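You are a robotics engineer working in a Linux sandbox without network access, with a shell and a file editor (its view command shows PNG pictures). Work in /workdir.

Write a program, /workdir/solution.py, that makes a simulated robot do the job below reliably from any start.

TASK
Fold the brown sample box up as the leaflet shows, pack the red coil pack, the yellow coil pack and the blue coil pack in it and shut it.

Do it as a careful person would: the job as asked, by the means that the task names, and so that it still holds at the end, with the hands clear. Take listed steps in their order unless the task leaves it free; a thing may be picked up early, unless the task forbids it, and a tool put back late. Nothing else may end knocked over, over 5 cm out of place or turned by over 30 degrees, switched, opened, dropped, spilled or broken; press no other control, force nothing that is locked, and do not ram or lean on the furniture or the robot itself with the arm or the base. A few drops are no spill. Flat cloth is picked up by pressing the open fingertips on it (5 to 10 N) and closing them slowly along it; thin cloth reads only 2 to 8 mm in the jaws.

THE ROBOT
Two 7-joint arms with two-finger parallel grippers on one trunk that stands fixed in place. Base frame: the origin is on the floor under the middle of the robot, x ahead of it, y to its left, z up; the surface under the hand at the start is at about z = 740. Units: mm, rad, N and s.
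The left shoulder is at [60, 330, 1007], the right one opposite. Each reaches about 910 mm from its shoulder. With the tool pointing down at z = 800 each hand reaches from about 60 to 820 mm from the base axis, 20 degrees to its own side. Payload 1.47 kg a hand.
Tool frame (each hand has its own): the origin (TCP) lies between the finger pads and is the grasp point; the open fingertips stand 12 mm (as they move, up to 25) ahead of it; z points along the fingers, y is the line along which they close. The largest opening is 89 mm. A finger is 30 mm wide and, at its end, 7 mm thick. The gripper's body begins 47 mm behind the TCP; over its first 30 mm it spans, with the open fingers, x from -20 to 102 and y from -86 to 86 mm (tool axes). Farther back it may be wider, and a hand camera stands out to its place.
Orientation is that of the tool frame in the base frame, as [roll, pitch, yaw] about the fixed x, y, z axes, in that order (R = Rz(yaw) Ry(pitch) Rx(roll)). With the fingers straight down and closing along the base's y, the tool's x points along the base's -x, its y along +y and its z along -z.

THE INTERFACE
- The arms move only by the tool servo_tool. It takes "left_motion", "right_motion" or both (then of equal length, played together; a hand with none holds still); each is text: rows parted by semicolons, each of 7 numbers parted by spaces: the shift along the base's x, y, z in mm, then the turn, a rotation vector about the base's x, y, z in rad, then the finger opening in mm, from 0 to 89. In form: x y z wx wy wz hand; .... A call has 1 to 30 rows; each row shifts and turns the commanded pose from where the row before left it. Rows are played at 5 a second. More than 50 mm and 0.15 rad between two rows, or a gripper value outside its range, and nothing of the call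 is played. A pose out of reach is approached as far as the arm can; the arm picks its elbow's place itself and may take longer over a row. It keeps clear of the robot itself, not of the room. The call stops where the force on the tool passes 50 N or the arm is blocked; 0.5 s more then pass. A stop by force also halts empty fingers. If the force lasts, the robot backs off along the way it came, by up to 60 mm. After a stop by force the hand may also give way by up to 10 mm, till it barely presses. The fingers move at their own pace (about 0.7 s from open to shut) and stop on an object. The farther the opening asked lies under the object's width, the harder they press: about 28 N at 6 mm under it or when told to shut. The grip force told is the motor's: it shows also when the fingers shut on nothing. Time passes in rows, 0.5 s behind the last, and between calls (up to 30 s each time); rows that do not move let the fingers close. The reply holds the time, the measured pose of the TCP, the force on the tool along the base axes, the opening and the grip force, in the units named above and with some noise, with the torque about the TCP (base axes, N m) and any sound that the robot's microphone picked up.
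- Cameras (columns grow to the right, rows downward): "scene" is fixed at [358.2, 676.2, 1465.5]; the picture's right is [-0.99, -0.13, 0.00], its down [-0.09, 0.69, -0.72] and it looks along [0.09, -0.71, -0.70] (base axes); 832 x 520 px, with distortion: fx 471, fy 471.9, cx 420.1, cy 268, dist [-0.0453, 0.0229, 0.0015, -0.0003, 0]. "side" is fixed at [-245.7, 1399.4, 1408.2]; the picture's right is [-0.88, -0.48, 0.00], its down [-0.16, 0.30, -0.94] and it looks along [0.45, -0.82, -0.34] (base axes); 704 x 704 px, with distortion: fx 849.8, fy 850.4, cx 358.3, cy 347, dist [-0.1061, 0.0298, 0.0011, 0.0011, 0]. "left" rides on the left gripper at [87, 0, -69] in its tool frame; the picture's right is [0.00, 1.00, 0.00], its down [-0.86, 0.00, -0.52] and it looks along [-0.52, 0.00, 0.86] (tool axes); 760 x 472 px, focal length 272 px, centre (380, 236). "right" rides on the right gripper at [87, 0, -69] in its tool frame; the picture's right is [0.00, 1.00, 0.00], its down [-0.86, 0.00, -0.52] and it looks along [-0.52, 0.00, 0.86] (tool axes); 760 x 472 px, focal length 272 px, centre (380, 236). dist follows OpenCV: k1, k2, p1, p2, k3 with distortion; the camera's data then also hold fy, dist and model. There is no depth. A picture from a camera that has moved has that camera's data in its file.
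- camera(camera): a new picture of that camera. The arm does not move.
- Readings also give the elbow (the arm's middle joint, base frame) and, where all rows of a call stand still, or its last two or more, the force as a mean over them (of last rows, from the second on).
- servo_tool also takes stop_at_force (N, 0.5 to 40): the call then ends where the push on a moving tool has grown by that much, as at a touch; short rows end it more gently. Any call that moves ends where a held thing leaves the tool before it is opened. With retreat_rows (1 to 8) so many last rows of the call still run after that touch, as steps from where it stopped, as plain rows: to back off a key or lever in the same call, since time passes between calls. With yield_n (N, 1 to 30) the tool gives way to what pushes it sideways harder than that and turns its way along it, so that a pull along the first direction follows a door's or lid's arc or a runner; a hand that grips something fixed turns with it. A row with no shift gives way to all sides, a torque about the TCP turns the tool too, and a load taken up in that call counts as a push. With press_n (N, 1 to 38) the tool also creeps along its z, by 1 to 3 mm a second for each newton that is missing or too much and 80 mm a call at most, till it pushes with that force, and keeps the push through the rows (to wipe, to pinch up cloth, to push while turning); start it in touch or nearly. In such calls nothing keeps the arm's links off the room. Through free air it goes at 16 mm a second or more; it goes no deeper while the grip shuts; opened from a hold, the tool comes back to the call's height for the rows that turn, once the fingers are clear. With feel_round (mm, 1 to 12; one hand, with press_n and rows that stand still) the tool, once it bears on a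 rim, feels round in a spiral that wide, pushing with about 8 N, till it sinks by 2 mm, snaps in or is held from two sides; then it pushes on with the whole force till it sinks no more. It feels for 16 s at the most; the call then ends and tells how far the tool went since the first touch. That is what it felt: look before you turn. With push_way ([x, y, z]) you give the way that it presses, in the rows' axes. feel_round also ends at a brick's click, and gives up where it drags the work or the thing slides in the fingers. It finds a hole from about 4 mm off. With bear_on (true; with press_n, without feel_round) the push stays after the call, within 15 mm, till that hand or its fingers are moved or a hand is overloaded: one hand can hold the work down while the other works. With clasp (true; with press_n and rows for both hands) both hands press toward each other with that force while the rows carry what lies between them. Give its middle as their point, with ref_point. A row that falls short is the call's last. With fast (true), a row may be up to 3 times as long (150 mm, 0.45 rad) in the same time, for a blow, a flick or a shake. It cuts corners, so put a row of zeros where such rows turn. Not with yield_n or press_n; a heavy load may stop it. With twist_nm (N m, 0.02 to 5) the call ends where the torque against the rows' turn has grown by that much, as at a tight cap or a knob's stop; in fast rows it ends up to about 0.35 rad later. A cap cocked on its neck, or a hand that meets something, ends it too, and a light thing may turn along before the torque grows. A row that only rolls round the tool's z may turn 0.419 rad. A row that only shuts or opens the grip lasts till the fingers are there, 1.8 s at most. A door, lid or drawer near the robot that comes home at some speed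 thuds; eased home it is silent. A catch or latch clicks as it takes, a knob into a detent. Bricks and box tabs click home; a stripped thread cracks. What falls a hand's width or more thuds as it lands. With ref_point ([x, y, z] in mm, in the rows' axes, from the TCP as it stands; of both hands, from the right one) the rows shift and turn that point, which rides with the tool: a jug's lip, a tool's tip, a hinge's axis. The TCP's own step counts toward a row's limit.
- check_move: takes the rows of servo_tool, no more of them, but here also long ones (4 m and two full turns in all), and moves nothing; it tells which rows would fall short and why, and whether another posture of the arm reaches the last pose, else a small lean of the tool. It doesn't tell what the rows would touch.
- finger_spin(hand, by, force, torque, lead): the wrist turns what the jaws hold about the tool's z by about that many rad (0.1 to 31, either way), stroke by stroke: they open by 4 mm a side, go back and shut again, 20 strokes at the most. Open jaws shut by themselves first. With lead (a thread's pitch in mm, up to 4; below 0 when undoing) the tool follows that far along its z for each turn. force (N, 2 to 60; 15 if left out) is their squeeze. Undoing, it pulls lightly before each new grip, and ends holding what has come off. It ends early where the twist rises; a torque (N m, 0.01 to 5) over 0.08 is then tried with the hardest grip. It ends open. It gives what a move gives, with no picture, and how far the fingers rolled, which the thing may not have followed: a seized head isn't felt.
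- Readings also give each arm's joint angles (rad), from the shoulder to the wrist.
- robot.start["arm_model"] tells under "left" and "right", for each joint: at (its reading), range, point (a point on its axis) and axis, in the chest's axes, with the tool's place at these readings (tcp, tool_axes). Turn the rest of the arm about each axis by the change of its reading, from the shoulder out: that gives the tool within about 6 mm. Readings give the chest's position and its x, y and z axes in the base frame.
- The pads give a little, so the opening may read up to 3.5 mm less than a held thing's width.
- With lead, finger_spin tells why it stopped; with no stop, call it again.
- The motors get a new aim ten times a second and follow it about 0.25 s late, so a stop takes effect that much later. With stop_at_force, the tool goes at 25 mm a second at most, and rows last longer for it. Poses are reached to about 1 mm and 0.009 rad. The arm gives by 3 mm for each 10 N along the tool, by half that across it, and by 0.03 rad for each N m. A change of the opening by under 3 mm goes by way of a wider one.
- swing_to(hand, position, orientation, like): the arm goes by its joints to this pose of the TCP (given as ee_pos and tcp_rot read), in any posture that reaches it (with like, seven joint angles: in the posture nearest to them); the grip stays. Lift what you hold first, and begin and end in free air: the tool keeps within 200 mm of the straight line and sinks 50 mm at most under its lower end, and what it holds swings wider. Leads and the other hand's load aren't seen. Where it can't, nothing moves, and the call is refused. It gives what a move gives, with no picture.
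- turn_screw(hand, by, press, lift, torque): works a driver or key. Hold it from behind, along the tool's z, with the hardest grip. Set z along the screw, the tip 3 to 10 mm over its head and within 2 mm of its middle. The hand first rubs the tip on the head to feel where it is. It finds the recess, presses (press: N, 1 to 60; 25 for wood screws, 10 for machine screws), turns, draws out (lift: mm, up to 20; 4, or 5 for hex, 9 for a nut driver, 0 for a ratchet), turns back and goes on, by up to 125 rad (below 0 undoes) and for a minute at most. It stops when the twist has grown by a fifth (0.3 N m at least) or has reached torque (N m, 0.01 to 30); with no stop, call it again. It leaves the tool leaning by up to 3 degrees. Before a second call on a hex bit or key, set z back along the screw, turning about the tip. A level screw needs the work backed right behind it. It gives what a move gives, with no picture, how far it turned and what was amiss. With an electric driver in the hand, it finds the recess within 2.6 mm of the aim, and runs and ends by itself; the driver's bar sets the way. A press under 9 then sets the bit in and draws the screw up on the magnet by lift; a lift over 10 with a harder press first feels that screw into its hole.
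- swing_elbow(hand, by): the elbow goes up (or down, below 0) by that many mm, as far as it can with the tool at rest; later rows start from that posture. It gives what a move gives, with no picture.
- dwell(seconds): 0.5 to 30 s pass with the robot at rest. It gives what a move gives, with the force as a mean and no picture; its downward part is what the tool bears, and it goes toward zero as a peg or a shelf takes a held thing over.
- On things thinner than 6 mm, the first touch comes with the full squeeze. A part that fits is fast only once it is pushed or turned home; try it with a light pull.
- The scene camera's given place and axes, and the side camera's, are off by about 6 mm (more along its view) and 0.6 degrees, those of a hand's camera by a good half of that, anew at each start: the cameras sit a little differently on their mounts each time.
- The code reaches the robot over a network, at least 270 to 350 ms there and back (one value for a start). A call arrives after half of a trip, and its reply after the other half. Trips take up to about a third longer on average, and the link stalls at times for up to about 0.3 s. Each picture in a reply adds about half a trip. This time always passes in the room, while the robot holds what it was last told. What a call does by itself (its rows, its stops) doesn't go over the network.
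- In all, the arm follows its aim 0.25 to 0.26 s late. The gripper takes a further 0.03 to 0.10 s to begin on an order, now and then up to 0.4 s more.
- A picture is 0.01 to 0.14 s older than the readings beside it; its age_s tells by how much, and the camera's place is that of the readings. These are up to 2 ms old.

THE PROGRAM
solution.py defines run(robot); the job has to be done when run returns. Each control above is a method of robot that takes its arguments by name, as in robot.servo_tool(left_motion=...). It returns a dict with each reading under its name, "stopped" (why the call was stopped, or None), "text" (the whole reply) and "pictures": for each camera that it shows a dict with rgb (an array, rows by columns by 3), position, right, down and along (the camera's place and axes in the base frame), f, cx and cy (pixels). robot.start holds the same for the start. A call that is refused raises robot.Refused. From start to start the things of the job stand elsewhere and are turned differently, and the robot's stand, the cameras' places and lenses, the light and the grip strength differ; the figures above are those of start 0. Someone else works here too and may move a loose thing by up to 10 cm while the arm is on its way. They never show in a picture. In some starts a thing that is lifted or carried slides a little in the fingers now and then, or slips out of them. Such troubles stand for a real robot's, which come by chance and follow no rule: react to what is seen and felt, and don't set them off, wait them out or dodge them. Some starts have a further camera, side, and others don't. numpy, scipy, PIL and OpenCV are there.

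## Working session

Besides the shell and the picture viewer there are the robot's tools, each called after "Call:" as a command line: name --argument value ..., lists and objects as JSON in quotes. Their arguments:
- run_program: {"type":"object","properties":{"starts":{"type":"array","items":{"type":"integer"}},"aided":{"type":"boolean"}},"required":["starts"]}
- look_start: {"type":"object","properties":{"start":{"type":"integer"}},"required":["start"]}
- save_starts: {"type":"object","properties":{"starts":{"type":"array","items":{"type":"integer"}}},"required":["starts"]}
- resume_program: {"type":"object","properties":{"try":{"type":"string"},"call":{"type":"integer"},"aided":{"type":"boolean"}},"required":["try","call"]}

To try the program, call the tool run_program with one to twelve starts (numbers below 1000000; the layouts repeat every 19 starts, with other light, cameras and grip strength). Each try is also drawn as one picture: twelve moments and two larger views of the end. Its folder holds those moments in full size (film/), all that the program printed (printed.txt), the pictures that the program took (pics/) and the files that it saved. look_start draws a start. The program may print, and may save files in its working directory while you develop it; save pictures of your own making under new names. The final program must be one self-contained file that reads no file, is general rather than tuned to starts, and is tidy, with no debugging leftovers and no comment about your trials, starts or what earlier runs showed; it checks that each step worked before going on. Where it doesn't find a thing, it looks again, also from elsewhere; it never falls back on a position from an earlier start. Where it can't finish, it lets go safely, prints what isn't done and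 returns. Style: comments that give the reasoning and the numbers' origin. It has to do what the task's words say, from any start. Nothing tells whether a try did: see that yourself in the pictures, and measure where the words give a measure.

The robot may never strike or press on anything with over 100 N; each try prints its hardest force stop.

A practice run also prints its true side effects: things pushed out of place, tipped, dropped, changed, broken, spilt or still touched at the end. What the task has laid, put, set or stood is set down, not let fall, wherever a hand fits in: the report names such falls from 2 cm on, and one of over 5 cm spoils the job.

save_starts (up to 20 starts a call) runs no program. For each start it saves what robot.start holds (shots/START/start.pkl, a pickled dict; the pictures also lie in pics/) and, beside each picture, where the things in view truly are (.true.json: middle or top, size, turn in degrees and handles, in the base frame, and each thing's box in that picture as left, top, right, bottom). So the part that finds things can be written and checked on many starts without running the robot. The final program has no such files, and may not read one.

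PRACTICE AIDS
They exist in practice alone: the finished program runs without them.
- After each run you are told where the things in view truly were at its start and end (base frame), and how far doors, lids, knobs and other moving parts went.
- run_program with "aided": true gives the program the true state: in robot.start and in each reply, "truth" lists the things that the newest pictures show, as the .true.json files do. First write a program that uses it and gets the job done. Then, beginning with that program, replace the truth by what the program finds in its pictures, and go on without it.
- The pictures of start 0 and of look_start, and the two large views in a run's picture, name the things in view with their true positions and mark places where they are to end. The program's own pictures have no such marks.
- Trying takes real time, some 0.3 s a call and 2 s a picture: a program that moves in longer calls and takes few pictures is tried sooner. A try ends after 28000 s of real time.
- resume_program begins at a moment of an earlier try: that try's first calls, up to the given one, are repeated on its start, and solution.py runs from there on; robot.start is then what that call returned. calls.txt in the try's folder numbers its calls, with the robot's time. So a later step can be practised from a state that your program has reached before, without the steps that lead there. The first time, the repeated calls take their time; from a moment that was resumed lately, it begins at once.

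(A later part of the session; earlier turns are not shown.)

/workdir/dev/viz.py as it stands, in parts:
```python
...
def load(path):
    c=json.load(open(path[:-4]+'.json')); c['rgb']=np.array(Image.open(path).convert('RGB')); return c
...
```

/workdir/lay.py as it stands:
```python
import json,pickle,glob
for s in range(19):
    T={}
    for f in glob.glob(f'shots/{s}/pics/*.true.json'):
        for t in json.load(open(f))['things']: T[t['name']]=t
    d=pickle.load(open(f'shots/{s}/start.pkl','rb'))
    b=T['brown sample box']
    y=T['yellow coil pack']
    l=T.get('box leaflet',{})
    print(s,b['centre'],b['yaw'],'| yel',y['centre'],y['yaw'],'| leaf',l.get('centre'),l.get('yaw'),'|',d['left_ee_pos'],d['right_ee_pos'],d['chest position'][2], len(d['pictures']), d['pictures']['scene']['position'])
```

View /workdir/pics/a.png

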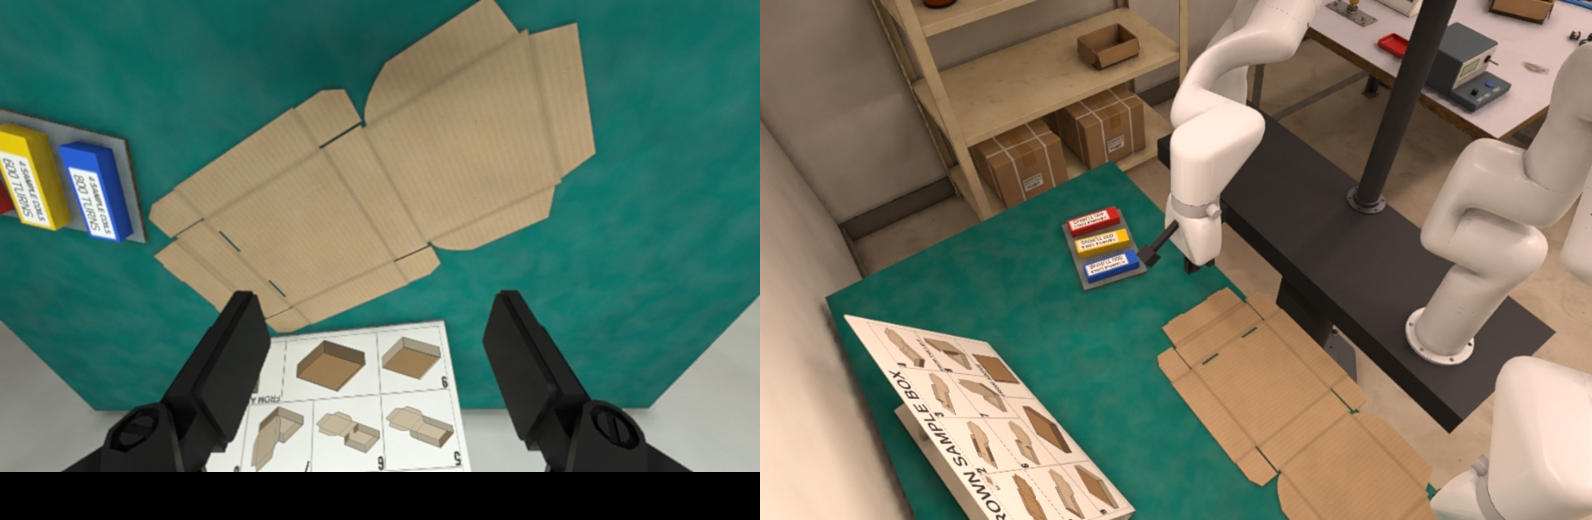

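```bash
cd /workdir; cat mk.sh; cat dev/lib.py
```

```text
#!/bin/bash
cd /workdir; cat dev/lib.py "$@" > solution.py; python3 -m py_compile solution.py
import numpy as np
from scipy.spatial.transform import Rotation as Ro

HANDS = ('left', 'right')
X, Y, Z = np.eye(3)
def rot(axis, deg):
    a = np.array(axis, float)
    return Ro.from_rotvec(a / np.linalg.norm(a) * np.radians(deg)).as_matrix()
def tip_ahead(op):
    s = (op / 2 - 9.0) / 55.0
    return 55.0 * np.sqrt(1 - s * s) - 30.0
def att_matrix(a):
    """a = (yaw of camera side, lean of the wrist toward x, toward y), degrees"""
    return Ro.from_rotvec(np.radians([-a[2], a[1], 0.0])).as_matrix() @ rot(Z, a[0]) @ np.diag([1.0, -1.0, -1.0])
def att_of(R, near):
    up = -R[:, 2]; n = np.hypot(up[0], up[1])
    lean = np.degrees(np.arctan2(n, up[2])) * up[:2] / max(n, 1e-9)
    x = (Ro.from_rotvec(np.radians([lean[1], -lean[0], 0.0])).as_matrix() @ R)[:, 0]
    yaw = np.degrees(np.arctan2(x[1], x[0]))
    return np.r_[near + (yaw - near + 180) % 360 - 180, lean]

class Rig:
    def __init__(s, robot):
        s.robot = robot; s.last = robot.start; s.cmd = {}
        s.frame(0, 0, 0); s.T = {}
        s.note(robot.start)
        for h in HANDS:
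            q = s.last[h + '_joint angles']; p = s.last[h + '_ee_pos']; sg = 1 if h == 'left' else -1
            near = np.degrees(np.arctan2(p[1] - 330 * sg, p[0] - 60) + sg * q[6])
            op = s.last[h + '_opening']
            s.cmd[h] = np.r_[p, near, 0, 0, 89 if op > 87 else 0 if op < 5 else op]; s.sync(h)
    def note(s, r):
        if 'left_ee_pos' in r: s.last = r
        for t in r.get('truth', []) or []:
            s.T[t['name'].replace('brown sample box', 'box').replace('box ', '')] = dict(t, at=s.last['t'])
        return r
    def meas(s, h):
        return np.array(s.last[h + '_ee_pos'], float), Ro.from_euler('xyz', s.last[h + '_tcp_rot']).as_matrix()
    def sync(s, h):
        p, R = s.meas(h); s.cmd[h] = np.r_[p, att_of(R, s.cmd[h][3]), s.cmd[h][6]]
    def force(s, h): return s.B.T @ np.array(s.last[h + '_contact_force'])
    def frame(s, x, y, yaw, z=740.0):
        s.o = np.array([x, y, z], float); s.B = rot(Z, yaw); s.yaw = yaw
    def pose(s, p, att, op, f=0, dx=0.0, dy=0.0, dz=0.0):
        """box-frame pose of the fingertips (f=0: between them; +-1: the pad edge of that finger) -> base pose"""
        a = np.r_[att[0] + s.yaw, (s.B @ np.r_[att[1], att[2], 0.0])[:2]]
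        at = np.array([dx, f * op / 2 + dy, tip_ahead(op) + dz])
        return np.r_[s.o + s.B @ np.array(p, float) - att_matrix(a) @ at, a, op]
    def where(s, h, f=0):
        p, R = s.meas(h); op = s.last[h + '_opening']
        return s.B.T @ (p + R @ np.array([0, f * op / 2, tip_ahead(op)]) - s.o)
    def shifted(s, h, d=(0, 0, 0), op=None):
        c = s.cmd[h].copy(); c[:3] += s.B @ np.array(d, float)
        if op is not None: c[6] = op
        return c
    def move(s, left=None, right=None, step=40.0, turn=7.5, settle=0, **kw):
        ways = {h: (w if isinstance(w, list) else [w]) for h, w in (('left', left), ('right', right)) if w is not None}
        track = {h: [s.cmd[h]] for h in ways}
        for i in range(max(len(w) for w in ways.values())):
            goal = {h: w[min(i, len(w) - 1)] for h, w in ways.items()}
            d = {h: goal[h] - track[h][-1] for h in ways}
            k = max(int(np.ceil(max(np.linalg.norm(e[:3]) / step, (abs(e[3]) + np.linalg.norm(e[4:6])) / turn, 1e-6) - 1e-9)) for e in d.values())
            for h in ways:
                a = track[h][-1]
                track[h] += [np.r_[(a + d[h] * j / k)[:6], goal[h][6]] for j in range(1, k + 1)]
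        for h in ways: track[h] += [track[h][-1]] * settle
        rows = {h: [np.r_[b[:3] - a[:3], Ro.from_matrix(att_matrix(b[3:6]) @ att_matrix(a[3:6]).T).as_rotvec(), b[6]] for a, b in zip(t, t[1:])] for h, t in track.items()}
        N = len(rows[next(iter(ways))])
        if 'push_way' in kw: kw['push_way'] = [float(v) for v in s.B @ np.array(kw['push_way'], float)]
        for a in range(0, N, 30):
            r = s.note(s.robot.servo_tool(**{h + '_motion': ';'.join(' '.join('%.5f' % v for v in row) for row in rows[h][a:a + 30]) for h in ways}, **kw))
            for h in ways: s.cmd[h] = track[h][min(a + 30, N)].copy()
            extra = [l for l in r['text'].split('\n') if not l.startswith(('left_', 'right_', 'chest', 't:', 'left joints', 'right joints'))]
            extra = [l for l in extra if 'changed by as much' not in l and not l.startswith('stops so far')]
            if extra: print('   !', ' | '.join(extra)[:200])
            if r['stopped'] and 'passed its limit' in r['text']: s.log('FORCE'); raise RuntimeError('force stop')
            if r['stopped']: break
        if r['stopped'] or 'press_n' in kw or 'out of reach' in r['text']:
            for h in ways: s.sync(h)
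        return r
    def cam(s, *cs):
        for c in cs: r = s.note(s.robot.camera(camera=c))
        return r
    def ang(s):
        now = s.last['t']
        return ' '.join('%s=%.0f%s' % (''.join(w[0] for w in k.split()) if ' ' in k else k, t['now'], '' if t['at'] == now else '?') for k, t in sorted(s.T.items()) if 'now' in t and abs(t['now']) > 0.6)
    def log(s, tag, h=None, f=0):
        b = s.T.get('box', {}); fm = lambda v: ','.join('%.1f' % x for x in v)
        out = '%s t%.0f ' % (tag, s.last['t'])
        for hh in ([h] if h else HANDS):
            out += '%s(%s) F(%s) o%.0f ' % (hh[0], fm(s.where(hh, f)), fm(s.force(hh)), s.last[hh + '_opening'])
        print(out, '|', s.ang(), '|', *['%.0f' % v for v in b.get('centre', [])], b.get('yaw'), b.get('tilt') or '')
    def joints(s):
        for h in HANDS: print('   q', h, np.round(np.degrees(s.last[h + '_joint angles'])).astype(int), s.last[h + '_elbow'])
    def truth_frame(s):
        M = {'back wall': (0, 90.7), 'front wall': (0, -91.8), 'left side': (-86.5, -0.3), 'right side': (86.5, -0.3)}
        a = []; b = []
        for k, m in M.items():
            if k in s.T and s.T[k]['at'] == s.last['t']: a.append(m); b.append(s.T[k]['pivot'][:2])
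        if len(a) < 2: print('no truth'); return
        a = np.array(a); b = np.array(b); A = a - a.mean(0); Bq = b - b.mean(0)
        yaw = np.degrees(np.arctan2((A[:, 0] * Bq[:, 1] - A[:, 1] * Bq[:, 0]).sum(), (A * Bq).sum()))
        s.frame(*(b.mean(0) - rot(Z, yaw)[:2, :2] @ a.mean(0)), yaw)
    def rest(s, *hs):
        s.move(**{h: s.shifted(h) for h in hs}, settle=1)
        for h in hs: s.sync(h)
    def hold(s, h, p, att, force=32, op=0):
        low = 15 * np.sin(np.radians(np.hypot(att[1], att[2])))
        s.move(**{h: [s.pose((p[0], p[1], 110), att, op), s.pose((p[0], p[1], 8 + low), att, op)]}, settle=1)
        s.move(**{h: s.shifted(h, (0, 0, -15))}, step=2, stop_at_force=4)
        s.move(**{h: s.shifted(h)}, settle=4, press_n=force, push_way=(0, 0, -1), bear_on=True); s.log('hold', h)
        F = s.force(h)
        s.move(**{h: s.shifted(h, (0.3 * F[0], 0.3 * F[1], 0))}, step=2, settle=2, press_n=force, push_way=(0, 0, -1), bear_on=True); s.log('hold', h)
    def unhold(s, h, up=90):
        s.move(**{h: s.shifted(h, (0, 0, 30))}, step=12, settle=1); s.sync(h)
        s.move(**{h: s.shifted(h, (0, 0, up))})
    def pad_for(s, yaw, out):
        """which finger (+-1) is on the `out` side"""
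        return 1 if (att_matrix((yaw, 0, 0)) @ Y) @ out > 0 else -1
    def lift_edge(s, h, hinge, out, L, yaw, press=14, upto=42, high=70):
        hinge = np.array(hinge, float); out = np.array(out, float); att = (yaw, *(3 * out[:2])); f = s.pad_for(yaw, out)
        arc = lambda a: L * (out * (np.cos(np.radians(a)) - 1) + Z * np.sin(np.radians(a)))
        reach = lambda: np.hypot((s.where(h, f) - hinge) @ out, s.where(h, f)[2])
        for k in range(6):
            p = hinge + out * (L + 4)
            s.move(**{h: [s.pose(p + Z * high, att, 89, f), s.pose(p + Z * 4, att, 89, f)]}, settle=1); high = 25
            s.move(**{h: s.shifted(h, (0, 0, -10))}, step=2, stop_at_force=4)
            s.move(**{h: s.shifted(h, -out * 3 - Z * 0.7)}, settle=3, press_n=5, push_way=-out); s.log(' edge', h, f)
            r0 = reach(); a1 = np.degrees(10 / L)
            s.move(**{h: s.shifted(h, arc(a1))}, step=1.7, press_n=press, push_way=-out); s.log(' first', h, f)
            up = s.force(h) @ out < 0.5 * press and k > 0 and s.force(h) @ out > 1.2
            ok = s.force(h) @ out > 0.5 * press
            if ok:
                s.move(**{h: [s.shifted(h, arc(a) - arc(a1)) for a in np.linspace(a1, upto, 12 if L < 60 else 20)[1:]]}, press_n=press, push_way=-out); s.log(' lifted', h, f)
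                ok = s.force(h) @ out > 2.2
            ok = ok or up
            s.move(**{h: s.shifted(h, out * ((hinge - s.where(h, f)) @ out + L + 14) + Z * (0 if ok else 8))}, step=15, settle=2); s.sync(h); s.log(' let go', h, f)
            if ok: return True
            print('SLIPPED'); s.truth_frame()
        raise RuntimeError('no lift')
    def wait(s, t):
        while t > 0.4:
            s.note(s.robot.dwell(seconds=min(t, 30))); t -= 30
```

```bash
cd /workdir; cat dev/front.py dev/roll.py dev/e6.py
```

```text
def arc_tip(hinge, out, r, a):
    a = np.radians(a)
    return np.array(hinge, float) + np.array(out) * (r * np.cos(a) + 1.5 * np.sin(a)) + Z * (1.5 + r * np.sin(a) - 1.5 * np.cos(a))
def overbend(g, h, H, out, L, yaw, upto, wait, start=16):
    att = (yaw, 0, 0); f = g.pad_for(yaw, out); H = np.array(H, float)
    P = lambda p, a=att: g.pose(p, a, 89, f)
    a3 = (yaw, *(3 * out[:2])); r = L - 11
    g.move(**{h: P(H + out * (L + 10) + Z * 3, a3)}, step=20)
    way = []
    for a in (start, 30, 42, 55, 70, 90):
        way.append(P(H + out * (L * np.cos(np.radians(a)) + 1.5) + Z * max(3, L * np.sin(np.radians(a)) - 11), a3 if a < 35 else att))
    arc = [P(arc_tip(H, out, r, a)) for a in np.linspace(90, upto, 9)[1:]]
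    g.move(**{h: way + arc}, step=8, settle=1)
    g.wait(wait); g.log('over', h, f)
    g.move(**{h: arc[::-1][1::2] + [P(H + out * 25 + Z * r), P(H + out * 35 + Z * 90)]}, step=20); g.log('free', h, f)
def side(g, sg, wait=0, upto=157):
    g.lift_edge('right', (sg * 86.5, 0, 0), sg * X, 47.5, -90); g.truth_frame()
    overbend(g, 'right', (sg * 86.5, -35, 0), sg * X, 47.5, -90, upto, wait); g.truth_frame()
def ear(g, h, sg, sv, yaw, wait=0):
    att = (yaw, 0, 0); op = 70; f = g.pad_for(yaw, -sg * X)
    P = lambda u, v, z=14, o=op: g.pose((sg * u, sv * v, z), att, o, f)   # pad of the inner finger
    g.move(**{h: [P(152, 126, 90), P(152, 126)]})
    g.move(**{h: [P(125, 130), P(95, 132), P(70, 126), P(52, 112), P(46, 95), P(48, 80), P(52, 66)]}, step=8); g.log('ear130', h, f)
    g.move(**{h: [P(60, 62, o=45), P(66, 62, o=35), P(72, 62, o=25), P(76, 62, o=16), P(76, 62, o=16), P(76, 62, o=16), P(76, 62, o=16), P(72, 62, o=25), P(60, 62, o=45), P(52, 66), P(48, 85), P(48, 112), P(48, 114, 90)]}, step=12); g.log('free', h, f)
def front_wall(g):
    h = 'right'; H = np.array([0, -91.8, 0]); out = -Y; L = 100.2; f = g.pad_for(0, out)
    g.lift_edge(h, H, out, L, 0, press=10, upto=45); g.truth_frame()
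    way = [g.pose(H + out * (L + 10) + Z * 12, (0, 0, -3), 89, f)]
    for a in (18, 30, 42, 55, 70, 80, 90):
        way.append(g.pose(H + out * (L * np.cos(np.radians(a)) + 1.5) + Z * (L * np.sin(np.radians(a)) - 16), (0, 0, -3), 89, f))
    g.move(right=way, step=10, settle=2); g.log('up', h, f)
    g.wait(5)
    g.move(right=[g.pose((0, -135, 84), (0, 0, 0), 89, f), g.pose((0, -200, 110), (0, 0, 0), 89, f)], step=20); g.log('free', h, f)
def roll(g):
    h = 'right'; f = g.pad_for(0, Y)
    P = lambda v, z, o=60, l=0: g.pose((0, v, z), (0, 0, l), o, f)
    g.move(right=[P(-200, 110, 60), P(-200, 50, 60, -10)])
    g.move(right=[P(-175, 50, 60, -10), P(-155, 66, 60, -10), P(-130, 80, 60, -5), P(-104, 87)], step=10); g.log('upright', h, f)
    for v, z in ((-85, 87), (-73, 80), (-63, 69), (-57, 57)):
        g.move(right=P(v, z), step=5); g.log('roll', h, f)
    g.cam('right')
    for v, z, o in ((-55, 44, 52), (-60, 31, 38), (-70, 24, 25), (-78, 22, 16)):
        g.move(right=P(v, z, o), step=5, settle=1); g.log('roll', h, f)
    g.move(right=P(-88, 22, 0), step=5, settle=4); g.log('pinch', h, f)
    g.move(right=P(-68, 22, 40), step=10, settle=3); g.move(right=P(-68, 110, 40)); g.log('free', h, f)
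def wall_state(g):
    fw, wt, iw = (g.T[k]['now'] for k in ('front wall', 'wall top', 'inner wall'))
    d = lambda a: np.array([0, -np.cos(np.radians(a)), np.sin(np.radians(a))])
    c2 = np.array([0, -91.8, 1.5]) + 48.2 * d(fw) + 7 * d(fw + wt)
    return c2, d(fw + wt + iw), d(fw + wt + iw - 90)
def rlog(g, tag, f):
    c2, e, n = wall_state(g); p = g.where('right', f) - c2; F = g.force('right')
    print(tag, 't%.0f' % g.last['t'], 'r %.1f gap %.1f F %.1f %.1f o%.0f' % (p @ e, p @ n - 1.5, F[1], F[2], g.last['right_opening']), ' '.join(a for a in g.ang().split() if 'be=' not in a))
def on_wall(th, r, wt=None):
    d = lambda a: np.array([0, np.sin(np.radians(a)), np.cos(np.radians(a))])
    if wt is None: wt = min(max(th - 13, th * 0.6), 88)
    return np.array([0, -90.8, 49.7]) + 7 * d(wt) + r * d(th) + 1.5 * d(th - 90)
def roll3(g, amax=130):
    h = 'right'; fo = g.pad_for(0, -Y); fi = -fo
    P = lambda p, o, l=0, f=fo: g.pose(p, (0, 0, l), o, f)
    A = lambda th: P(on_wall(th, 34) + Z * max(0, 5.5 * np.tan(np.radians(th - 90))) * (th > 90), 50)
    g.move(right=[P((0, -190, 120), 50), P((0, -190, 55), 50)])
    g.move(right=[P((0, -160, 60), 50), P((0, -125, 80), 50), A(0)], step=10, settle=1); rlog(g, 'A0', fo)
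    for ths in ((15, 30, 45), (60, 75, 90), (100, 110), (120, amax)):
        g.move(right=[A(t) for t in ths], step=6, settle=1); rlog(g, 'A%d' % ths[-1], fo)
        if g.force(h)[2] > 18: break
    g.wait(5); rlog(g, 'held', fo)
    g.move(right=[A(t) for t in (105, 80, 50, 20, -10)] + [P((0, -140, 90), 50), P((0, -165, 90), 89)], step=15, settle=1); rlog(g, 'free', fo)
    g.move(right=[P((0, -165, 70), 89, -45), P((0, -140, 26), 89, -45)], settle=1)
    g.move(right=[P((0, -115, 34), 89, -45), P((0, -92.5, 41), 89, -45)], step=8, settle=1); rlog(g, 'Bup', fi)
    g.move(right=[P((0, -92.5, 41), o, -45) for o in (80, 70, 60, 50)], settle=2); rlog(g, 'Bon', fi)
    for th, l in ((70, -33), (85, -24), (100, -16), (115, -10), (130, -5), (145, -2), (160, 0), (172, 0)):
        p = on_wall(th, 33); o = (p[1] + 93.5) / np.cos(np.radians(l))
        g.move(right=P(p, o, l, fi), step=4, turn=4, settle=1); rlog(g, 'B%d' % th, fi)
    r = g.move(right=P((0, -88.3, 18), 0, 0, fi), step=5, settle=4); rlog(g, 'pinch', fi)
    if g.last['right_opening'] > 15: raise RuntimeError('not rolled')
    g.move(right=g.pose((0, -88.3, 18), (0, 0, 0), 40), step=10, settle=3); rlog(g, 'open', fi); g.move(right=g.pose((0, -88.3, 90), (0, 0, 0), 40)); rlog(g, 'free', fi)
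    if g.T['front wall']['now'] < 80: raise RuntimeError('not locked')
    g.move(right=[g.pose((0, -86, 75), (0, 0, 0), 0)] * 4 + [g.pose((0, -86, 60), (0, 0, 0), 0)], settle=1)
    g.move(right=g.shifted(h, (0, 0, -16)), step=1.5, stop_at_force=20); rlog(g, 'top', fi); g.log('top', h)
    g.move(right=g.shifted(h, (0, 0, 50)), settle=1); rlog(g, 'free', fi)
def fold2(g, h, H, out, L, yaw, upto, wait):
    H = np.array(H, float); att = (yaw, 0, 0); f = g.pad_for(yaw, out); r = L - 10; a3 = (yaw, *(3 * out[:2]))
    g.lift_edge(h, H, out, L, yaw); g.truth_frame()
    P = lambda p, a=att, op=89: g.pose(p, a, op, f)
    g.move(**{h: P(H + out * (L + 10) + Z * 3, a3)}, step=20)
    way = [P(H + out * (L * np.cos(np.radians(a)) + 1.5) + Z * max(3, L * np.sin(np.radians(a)) - 10), a3 if a < 35 else att, o) for a, o in ((16, 89), (30, 89), (42, 80), (55, 70), (70, 55), (90, 40))]
    arc = [P(arc_tip(H, out, r, a), op=40) for a in np.linspace(90, upto, 9)[1:]]
    g.move(**{h: way + arc}, step=8, settle=1); g.wait(wait); g.log('over', h, f)
    g.move(**{h: arc[::-1][1::2] + [P(H + out * 15 + Z * r, op=40), P(H + out * 15 + Z * 90, op=40)]}, step=20); g.log('free', h, f)
def drag(g, goal):
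    E = {'left': (349, 1), 'right': (-192, -1)}
    P = lambda h, z: g.pose((0, E[h][0] + E[h][1] * 11.5, z), (0, 0, 0), 0)
    g.move(**{h: [P(h, 200), P(h, 5)] for h in HANDS}, settle=1)
    for h in HANDS: g.move(**{h: g.shifted(h, (0, 0, -12))}, step=2, stop_at_force=4)
    g.log('touch')
    g.move(left=g.shifted('left', (0, -7, 0)), right=g.shifted('right', (0, 7, 0)), step=3, settle=2); g.log('press')
    start = np.r_[g.o[:2], g.yaw]; held = {h: (g.B.T @ (g.cmd[h][:3] - g.o), g.cmd[h].copy()) for h in HANDS}; way = {h: [] for h in HANDS}
    for k in np.linspace(0, 1, 13)[1:]:
        x, y, yaw = start + k * (np.array(goal) - start)
        for h, (p, c) in held.items():
            way[h].append(np.r_[np.array([x, y, 740]) + rot(Z, yaw) @ p, c[3] + yaw - start[2], rot(Z, yaw - start[2])[:2, :2] @ c[4:6], 0])
    for i in (0, 4, 8):
        g.move(**{h: w[i:i + 4] for h, w in way.items()}, step=12, settle=2); g.truth_frame(); g.log('dragged')
    g.move(left=[g.shifted('left', (0, 5, 0)), g.shifted('left', (0, 5, 120))], right=[g.shifted('right', (0, -5, 0)), g.shifted('right', (0, -5, 120))], step=25); g.cam('right', 'left'); g.truth_frame(); print(g.o, g.yaw); g.joints()
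def lid_pt(b, l, r, off=1.5):
    """point on the lid's outer face; back wall at b, lid hinge at l"""
    d = lambda a: np.array([0, np.cos(np.radians(a)), np.sin(np.radians(a))])
    return np.array([0, 90.7, 1.5]) + 48.3 * d(b) + r * d(b + l) + off * d(b + l - 90)
def lid_log(g, tag, h='left', f=0):
    print(tag, 't%.0f' % g.last['t'], np.round(g.where(h, f), 1), 'F', np.round(g.force(h), 1), 'Fr', np.round(g.force('right'), 1), ' '.join(a for a in g.ang().split() if not a.startswith(('lfe', 'rfe'))), g.T['box']['centre'], g.T['box'].get('tilt'))
def run(robot):
    g = Rig(robot); g.truth_frame(); lid_test = g.o[0] > 450
    if lid_test:
        drag(g, (395, 195, 0)); g.cam('scene')
    g.move(left=g.pose((0, 50, 200), (90, 0, 25), 0), right=g.pose((100, -10, 200), (-90, 0, 0), 89))
    g.hold('left', (0, 60), (90, 0, 28)); g.cam('right')
    var = int(abs(robot.start['pictures']['scene']['position'][0]) * 10) % 2; print('variant', var)
    side(g, 1, 7, (170, 178)[var]); side(g, -1, 7, (166, 174)[var])
    ear(g, 'right', 1, -1, -90); ear(g, 'right', -1, -1, -90)
    g.move(right=g.pose((0, -120, 150), (0, 0, 0), 89)); g.cam('right'); g.truth_frame()
    front_wall(g); roll3(g)
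    g.cam('right')
    if g.T['inner wall']['now'] < 75 or g.T['front wall']['now'] < 85: return
    g.move(right=[g.pose((0, -88.3, 110), (0, 0, 0), 40), g.pose((0, -88.3, 22), (0, 0, 0), 40)], settle=2); g.move(right=g.pose((0, -88.3, 22), (0, 0, 0), 0), settle=3)
    g.unhold('left'); g.move(left=g.pose((0, 110, 150), (90, 0, 0), 70)); g.cam('left'); g.truth_frame()
    ear(g, 'left', 1, 1, 90); ear(g, 'left', -1, 1, 90)
    g.move(right=g.shifted('right', op=40), settle=3); g.move(right=g.shifted('right', (0, 0, 120)), left=g.pose((0, 330, 200), (90, 0, 0), 89))
    g.move(right=g.pose((0, 150, 200), (-90, 0, -25), 0))
    g.hold('right', (0, 185), (-90, 0, -25)); g.cam('left', 'right')
    fold2(g, 'left', (82, 262, 0), X, 39, 90, 150, 6); fold2(g, 'left', (-82, 262, 0), -X, 39, 90, 150, 6)
    g.move(left=g.pose((0, 330, 150), (0, 0, 0), 89)); g.cam('left')
    fold2(g, 'left', (0, 312.3, 0), Y, 36.7, 0, 178, 8)
    g.unhold('right', 150)
    g.move(right=[g.pose((0, -88.3, 150), (0, 0, 0), 40), g.pose((0, -88.3, 22), (0, 0, 0), 40)], settle=2); g.move(right=g.pose((0, -88.3, 22), (0, 0, 0), 0), settle=3)
    # lift the lid by its right wing
    h = 'left'; W = lambda a, o: g.pose(np.array([83.5, 90.7, 1.5]) + rot(X, a) @ np.array([0, 175, 15]), (-90, 0, 20 - a), o)
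    g.move(left=g.pose((83, 280, 130), (0, 0, 0), 40)); g.move(left=[g.pose((83.5, 300, 110), (-90, 0, 20), 40), W(0, 40)], settle=2); g.move(left=W(0, 0), settle=3); lid_log(g, 'wing')
    g.move(left=[W(a, 0) for a in range(5, 41, 5)], settle=1); g.wait(2); lid_log(g, 'raised')
    g.move(left=[W(a, 0) for a in (35, 30, 25, 20)]); g.move(left=W(20, 40), settle=3); g.move(left=g.shifted(h, (0, 0, 90))); g.cam('left', 'scene'); lid_log(g, 'free')
    f = g.pad_for(0, Y); P = lambda p, o=70: g.pose(p, (0, 0, 0), o, f)
    g.move(left=[P((0, 345, 170)), P((0, 335, 30))])
    g.move(left=[P(lid_pt(a, 4, 173.3, 0) + (0, 1.5, -18)) for a in range(15, 86, 10)], step=20, settle=1); lid_log(g, 'up', h, f)
    g.move(left=[P(lid_pt(91, l, 155)) for l in (5, 10, 15)], step=15, settle=1); g.wait(6); lid_log(g, 'up', h, f)
    g.move(left=[P(lid_pt(b, 5, 173.3, 0) + (0, 1.5, -18)) for b in (80, 65, 50, 40)] + [P((0, 290, 150))], step=25, settle=1); lid_log(g, 'free', h, f)
    # backstop, then shut
    g.move(right=g.shifted('right', op=40), settle=3); g.move(right=[g.shifted('right', (0, 0, 90)), g.pose((0, -130, 90), (0, 0, -35), 0), g.pose((0, -99, 38), (0, 0, -35), 0)], settle=1)
    g.move(left=[P(lid_pt(b, 5, 173.3, 0) + (0, 1.5, -18)) for b in (40, 55, 70, 85)] + [P(lid_pt(91, 15, 150))], step=20, settle=1); lid_log(g, 'c15', h, f)
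    for l in (35, 50, 60, 68, 74, 78, 82, 86, 90):
        g.move(left=P(lid_pt(91, l - 1, 140), 70), step=8, settle=1); lid_log(g, 'c%d' % l, h, f)
        if l in (60, 78): g.cam('right', 'scene')
    g.wait(10); lid_log(g, 'held', h, f)
    g.move(left=g.shifted(h, (0, 0, 100)), step=10, settle=1); lid_log(g, 'free', h, f); g.move(right=g.shifted('right', (0, -40, 100))); g.wait(5); g.cam('left', 'right', 'scene'); lid_log(g, 'end', h, f)
```

View /workdir/start0/pics/000_scene.png

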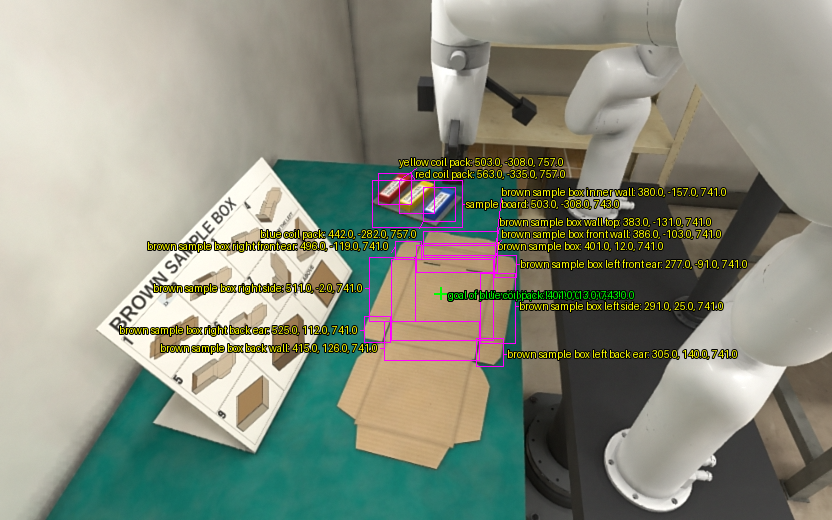

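```bash
cd /workdir; ls pics runs; python3 lay.py; nproc; cat show.sh; cat dev/viz.py; python3 -c "
import json; d=json.load(open('shots/0/pics/000_scene.true.json')) if __import__('os').path.exists('shots/0/pics/000_scene.true.json') else None; print(json.dumps(d)[:3000])"; ls shots/0 shots/0/pics
```

```text
pics:
a.png
b.png
m_left.png
m_scene.png
rect.png

runs:
002_start0
003_start0
004_start0
005_start0
006_start0
007_start0
008_start0
009_start0
010_start0
011_start0
012_start0
013_start0
014_start0
015_start0
016_start0
017_start0
018_start0
019_start0
019_start10
020_start0
020_start10
021_start0
021_start10
0 [401.0, 12.0, 741.0] -7.0 | yel [503.0, -308.0, 757.0] 64.0 | leaf None None | [389.6, 40.6, 1082.6] [428.0, -448.9, 1035.4] 1006.9 4 [ 358.2  676.2 1465.5]
1 [414.0, 152.0, 741.0] -31.0 | yel [514.0, -166.0, 757.0] -90.0 | leaf None None | [436.6, 153.3, 1069.1] [468.4, -228.4, 973.3] 1007.0 4 [  95.  1134.3 1521.4]
2 [420.0, 192.0, 741.0] 15.0 | yel [493.0, -198.0, 757.0] 66.0 | leaf [718.0, 156.0, 873.0] -84.0 | [438.7, 147.1, 1016.4] [463.5, -170.3, 1001.9] 1007.2 4 [  96.9  825.5 1452.2]
3 [472.0, 227.0, 741.0] 31.0 | yel [563.0, -160.0, 757.0] 56.0 | leaf None None | [371.1, 125.4, 1078.6] [408.8, -216.9, 1062.1] 1007.1 4 [ 249.7  713.9 1663.2]
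4 [421.0, 64.0, 741.0] 29.0 | yel [608.0, -224.0, 757.0] -131.0 | leaf None None | [446.1, 123.5, 1041.8] [486.8, -259.6, 997.2] 1006.9 4 [  35.7  736.6 1384.5]
5 [469.0, 231.0, 741.0] 31.0 | yel [445.0, -133.0, 757.0] 32.0 | leaf None None | [402.6, 228.3, 1039.0] [558.2, -183.5, 974.6] 1006.9 4 [ 261.1 -343.6 1671.6]
6 [419.0, 110.0, 741.0] -14.0 | yel [477.0, -232.0, 757.0] 40.0 | leaf None None | [379.7, 96.3, 1081.0] [470.6, -274.1, 974.5] 1007.1 4 [ -51.8 -376.1 1523.2]
7 [439.0, 64.0, 741.0] -12.0 | yel [606.0, -293.0, 757.0] -7.0 | leaf [694.0, 94.0, 873.0] -96.0 | [457.5, 70.8, 1038.7] [451.6, -356.2, 995.2] 1007.0 4 [  63.6  700.5 1438. ]
8 [465.0, 137.0, 741.0] -14.0 | yel [588.0, -254.0, 757.0] -116.0 | leaf [730.0, 96.0, 873.0] -95.0 | [446.4, 122.5, 1044.5] [409.8, -215.2, 1072.7] 1007.0 4 [ -88.4  715.9 1363.2]
9 [468.0, 164.0, 741.0] 15.0 | yel [600.0, -154.0, 757.0] -148.0 | leaf None None | [411.9, 210.8, 1041.2] [433.9, -160.9, 1040.5] 1006.9 4 [ 490.6  869.1 1456.9]
10 [550.0, 43.0, 741.0] 29.0 | yel [461.0, -238.0, 757.0] -18.0 | leaf None None | [440.6, 140.9, 983.0] [407.1, -220.5, 1078.9] 1006.9 4 [ 782.7  464.8 1650.5]
11 [488.0, 240.0, 741.0] 33.0 | yel [456.0, -172.0, 757.0] -128.0 | leaf None None | [409.5, 215.9, 1082.5] [440.6, -141.4, 1014.8] 1007.1 4 [  53.9  756.5 1537.9]
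12 [354.0, 6.0, 741.0] 9.0 | yel [381.0, -302.0, 757.0] 85.0 | leaf [663.0, 198.0, 873.0] -98.0 | [524.0, -14.1, 999.9] [478.8, -451.5, 990.2] 1007.0 4 [ 589.6  586.1 1565.1]
13 [438.0, 199.0, 741.0] -13.0 | yel [516.0, -154.0, 757.0] -70.0 | leaf [708.0, 184.0, 873.0] -89.0 | [490.8, 210.4, 988.2] [437.8, -150.5, 1050.1] 1006.9 4 [ 694.2  783.8 1465.8]
14 [356.0, 130.0, 741.0] 10.0 | yel [394.0, -269.0, 757.0] -38.0 | leaf [693.0, 147.0, 873.0] -94.0 | [443.4, 133.1, 1023.7] [453.2, -315.1, 1028.0] 1007.0 4 [-119.  -431.9 1541.1]
15 [527.0, 96.0, 741.0] -11.0 | yel [511.0, -234.0, 757.0] -170.0 | leaf None None | [449.9, 108.8, 1051.2] [544.5, -360.7, 1038.3] 1006.9 4 [  94.6 -627.3 1341. ]
16 [411.0, 236.0, 741.0] -30.0 | yel [495.0, -180.0, 757.0] 156.0 | leaf None None | [430.4, 170.4, 1074.6] [428.8, -173.8, 1064.3] 1007.0 4 [ 161.1  860.7 1437.1]
17 [491.0, 174.0, 741.0] 14.0 | yel [491.0, -198.0, 757.0] 67.0 | leaf None None | [447.4, 118.1, 1059.9] [412.4, -209.6, 1018.8] 1007.0 4 [  39.3  775.3 1392.3]
18 [370.0, 82.0, 741.0] -18.0 | yel [367.0, -286.0, 757.0] -165.0 | leaf None None | [388.9, 45.4, 1082.6] [429.5, -292.0, 1042.3] 1007.1 4 [ 186.1  683.  1506. ]
2
#!/bin/bash
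# print the last N runs
for d in $(ls -d runs/* | tail -${1:-1}); do echo "== $d"; cut -c1-${W:-190} $d/printed.txt | grep -v -E "${2:-^ edge|^ let go|^hold|^ first}"; done; date
import numpy as np, json, cv2, glob, sys, os
from PIL import Image
def load(path):
    c=json.load(open(path[:-4]+'.json')); c['rgb']=np.array(Image.open(path).convert('RGB')); return c
def proj(c,X):
    d=X-np.array(c['position']); z=d@np.array(c['along'])
    x=(d@np.array(c['right']))/z; y=(d@np.array(c['down']))/z
    if 'dist' in c:
        k1,k2,p1,p2,k3=c['dist']; r2=x*x+y*y; k=1+k1*r2+k2*r2*r2
        x,y=x*k+2*p1*x*y+p2*(r2+2*x*x), y*k+p1*(r2+2*y*y)+2*p2*x*y
    return c['cx']+c['f']*x, c['cy']+c.get('fy',c['f'])*y
{"time_s": 0.0, "things": [{"name": "brown sample box", "centre": [401.0, 12.0, 741.0], "size": [173.0, 183.0, 3.0], "yaw": -7.0, "tilt": 0, "foot_top_z": [740.0, 743.0], "box": [391, 259, 493, 340]}, {"name": "red coil pack", "centre": [563.0, -335.0, 757.0], "size": [110.0, 34.0, 22.0], "yaw": 69.0, "tilt": 0, "foot_top_z": [746.0, 768.0], "box": [378, 173, 411, 204]}, {"name": "brown sample box inside", "top": [401.0, 13.0, 743.0], "size": [146.0, 146.0], "yaw": -7.0}, {"name": "yellow coil pack", "centre": [503.0, -308.0, 757.0], "size": [110.0, 34.0, 22.0], "yaw": 64.0, "tilt": 0, "foot_top_z": [746.0, 768.0], "box": [399, 180, 434, 213]}, {"name": "blue coil pack", "centre": [442.0, -282.0, 757.0], "size": [110.0, 34.0, 22.0], "yaw": 68.0, "tilt": 0, "foot_top_z": [746.0, 768.0], "box": [423, 187, 455, 221]}, {"name": "sample board", "centre": [503.0, -308.0, 743.0], "size": [135.0, 190.0, 6.0], "yaw": 67.0, "tilt": 0, "foot_top_z": [740.0, 746.0], "box": [372, 180, 462, 227]}, {"name": "brown sample box back wall", "centre": [415.0, 126.0, 741.0], "moves": "turns", "axis":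 [0.99, -0.12, 0.0], "pivot": [412.0, 102.0, 741.0], "now": -0.0, "shut_open": [90.0, 0.0], "box": [384, 321, 479, 360]}, {"name": "brown sample box left side", "centre": [291.0, 25.0, 741.0], "moves": "turns", "axis": [0.12, 0.99, 0.0], "pivot": [315.0, 22.0, 741.0], "now": 0.0, "shut_open": [90.0, 0.0], "box": [480, 273, 515, 343]}, {"name": "brown sample box right side", "centre": [511.0, -2.0, 741.0], "moves": "turns", "axis": [-0.12, -0.99, 0.0], "pivot": [487.0, 1.0, 741.0], "now": 0.0, "shut_open": [90.0, 0.0], "box": [369, 257, 415, 321]}, {"name": "brown sample box left back ear", "centre": [305.0, 140.0, 741.0], "handles": [[317.0, 159.0, 741.0]], "moves": "turns", "axis": [0.99, -0.12, 0.0], "pivot": [301.0, 113.0, 741.0], "now": 0.0, "shut_open": [90.0, 0.0], "box": [476, 338, 503, 366]}, {"name": "brown sample box front wall", "centre": [386.0, -103.0, 741.0], "moves": "turns", "axis": [-0.99, 0.12, 0.0], "pivot": [389.0, -79.0, 741.0], "now": -0.0, "shut_open": [90.0, 0.0], "box": [416, 245, 497, 272]}, {"name": "brown sample box right back ear", "centre": [525.0, 112.0, 741.0], "handles": [[523.0, 133.0, 741.0]], "moves": "turns", "axis": [0.99, -0.12, 0.0], "pivot": [522.0, 85.0, 741.0], "now": 0.0, "shut_open": [90.0, 0.0], "box": [364, 316, 390, 342]}, {"name": "brown sample box wall top", "centre": [383.0, -131.0, 741.0], "moves": "turns", "axis": [-0.99, 0.12, 0.0], "pivot": [383.0, -127.0, 741.0], "now": -0.0, "shut_open": [90.0, 0.0], "box": [423, 243, 495, 257]}, {"name": "brown sample box left front ear", "centre": [277.0, -91.0, 741.0], "handles": [[283.0, -115.0, 741.0]], "moves": "turns", "axis": [-0.99, 0.12, 0.0], "pivot": [279.0, -62.0, 741.0], "now": -0.0, "shut_open": [90.0, 0.0], "box": [494, 255, 516, 277]}, {"name": "brown sample box right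 front ear", "centre": [496.0, -119.0, 741.0], "handles": [[489.0, -141.0, 741.0]], "moves": "turns"
shots/0:
pics
start.pkl

shots/0/pics:
000_left.json
000_left.png
000_left.true.json
000_right.json
000_right.png
000_right.true.json
000_scene.json
000_scene.png
000_scene.true.json
000_side.json
000_side.png
000_side.true.json
```

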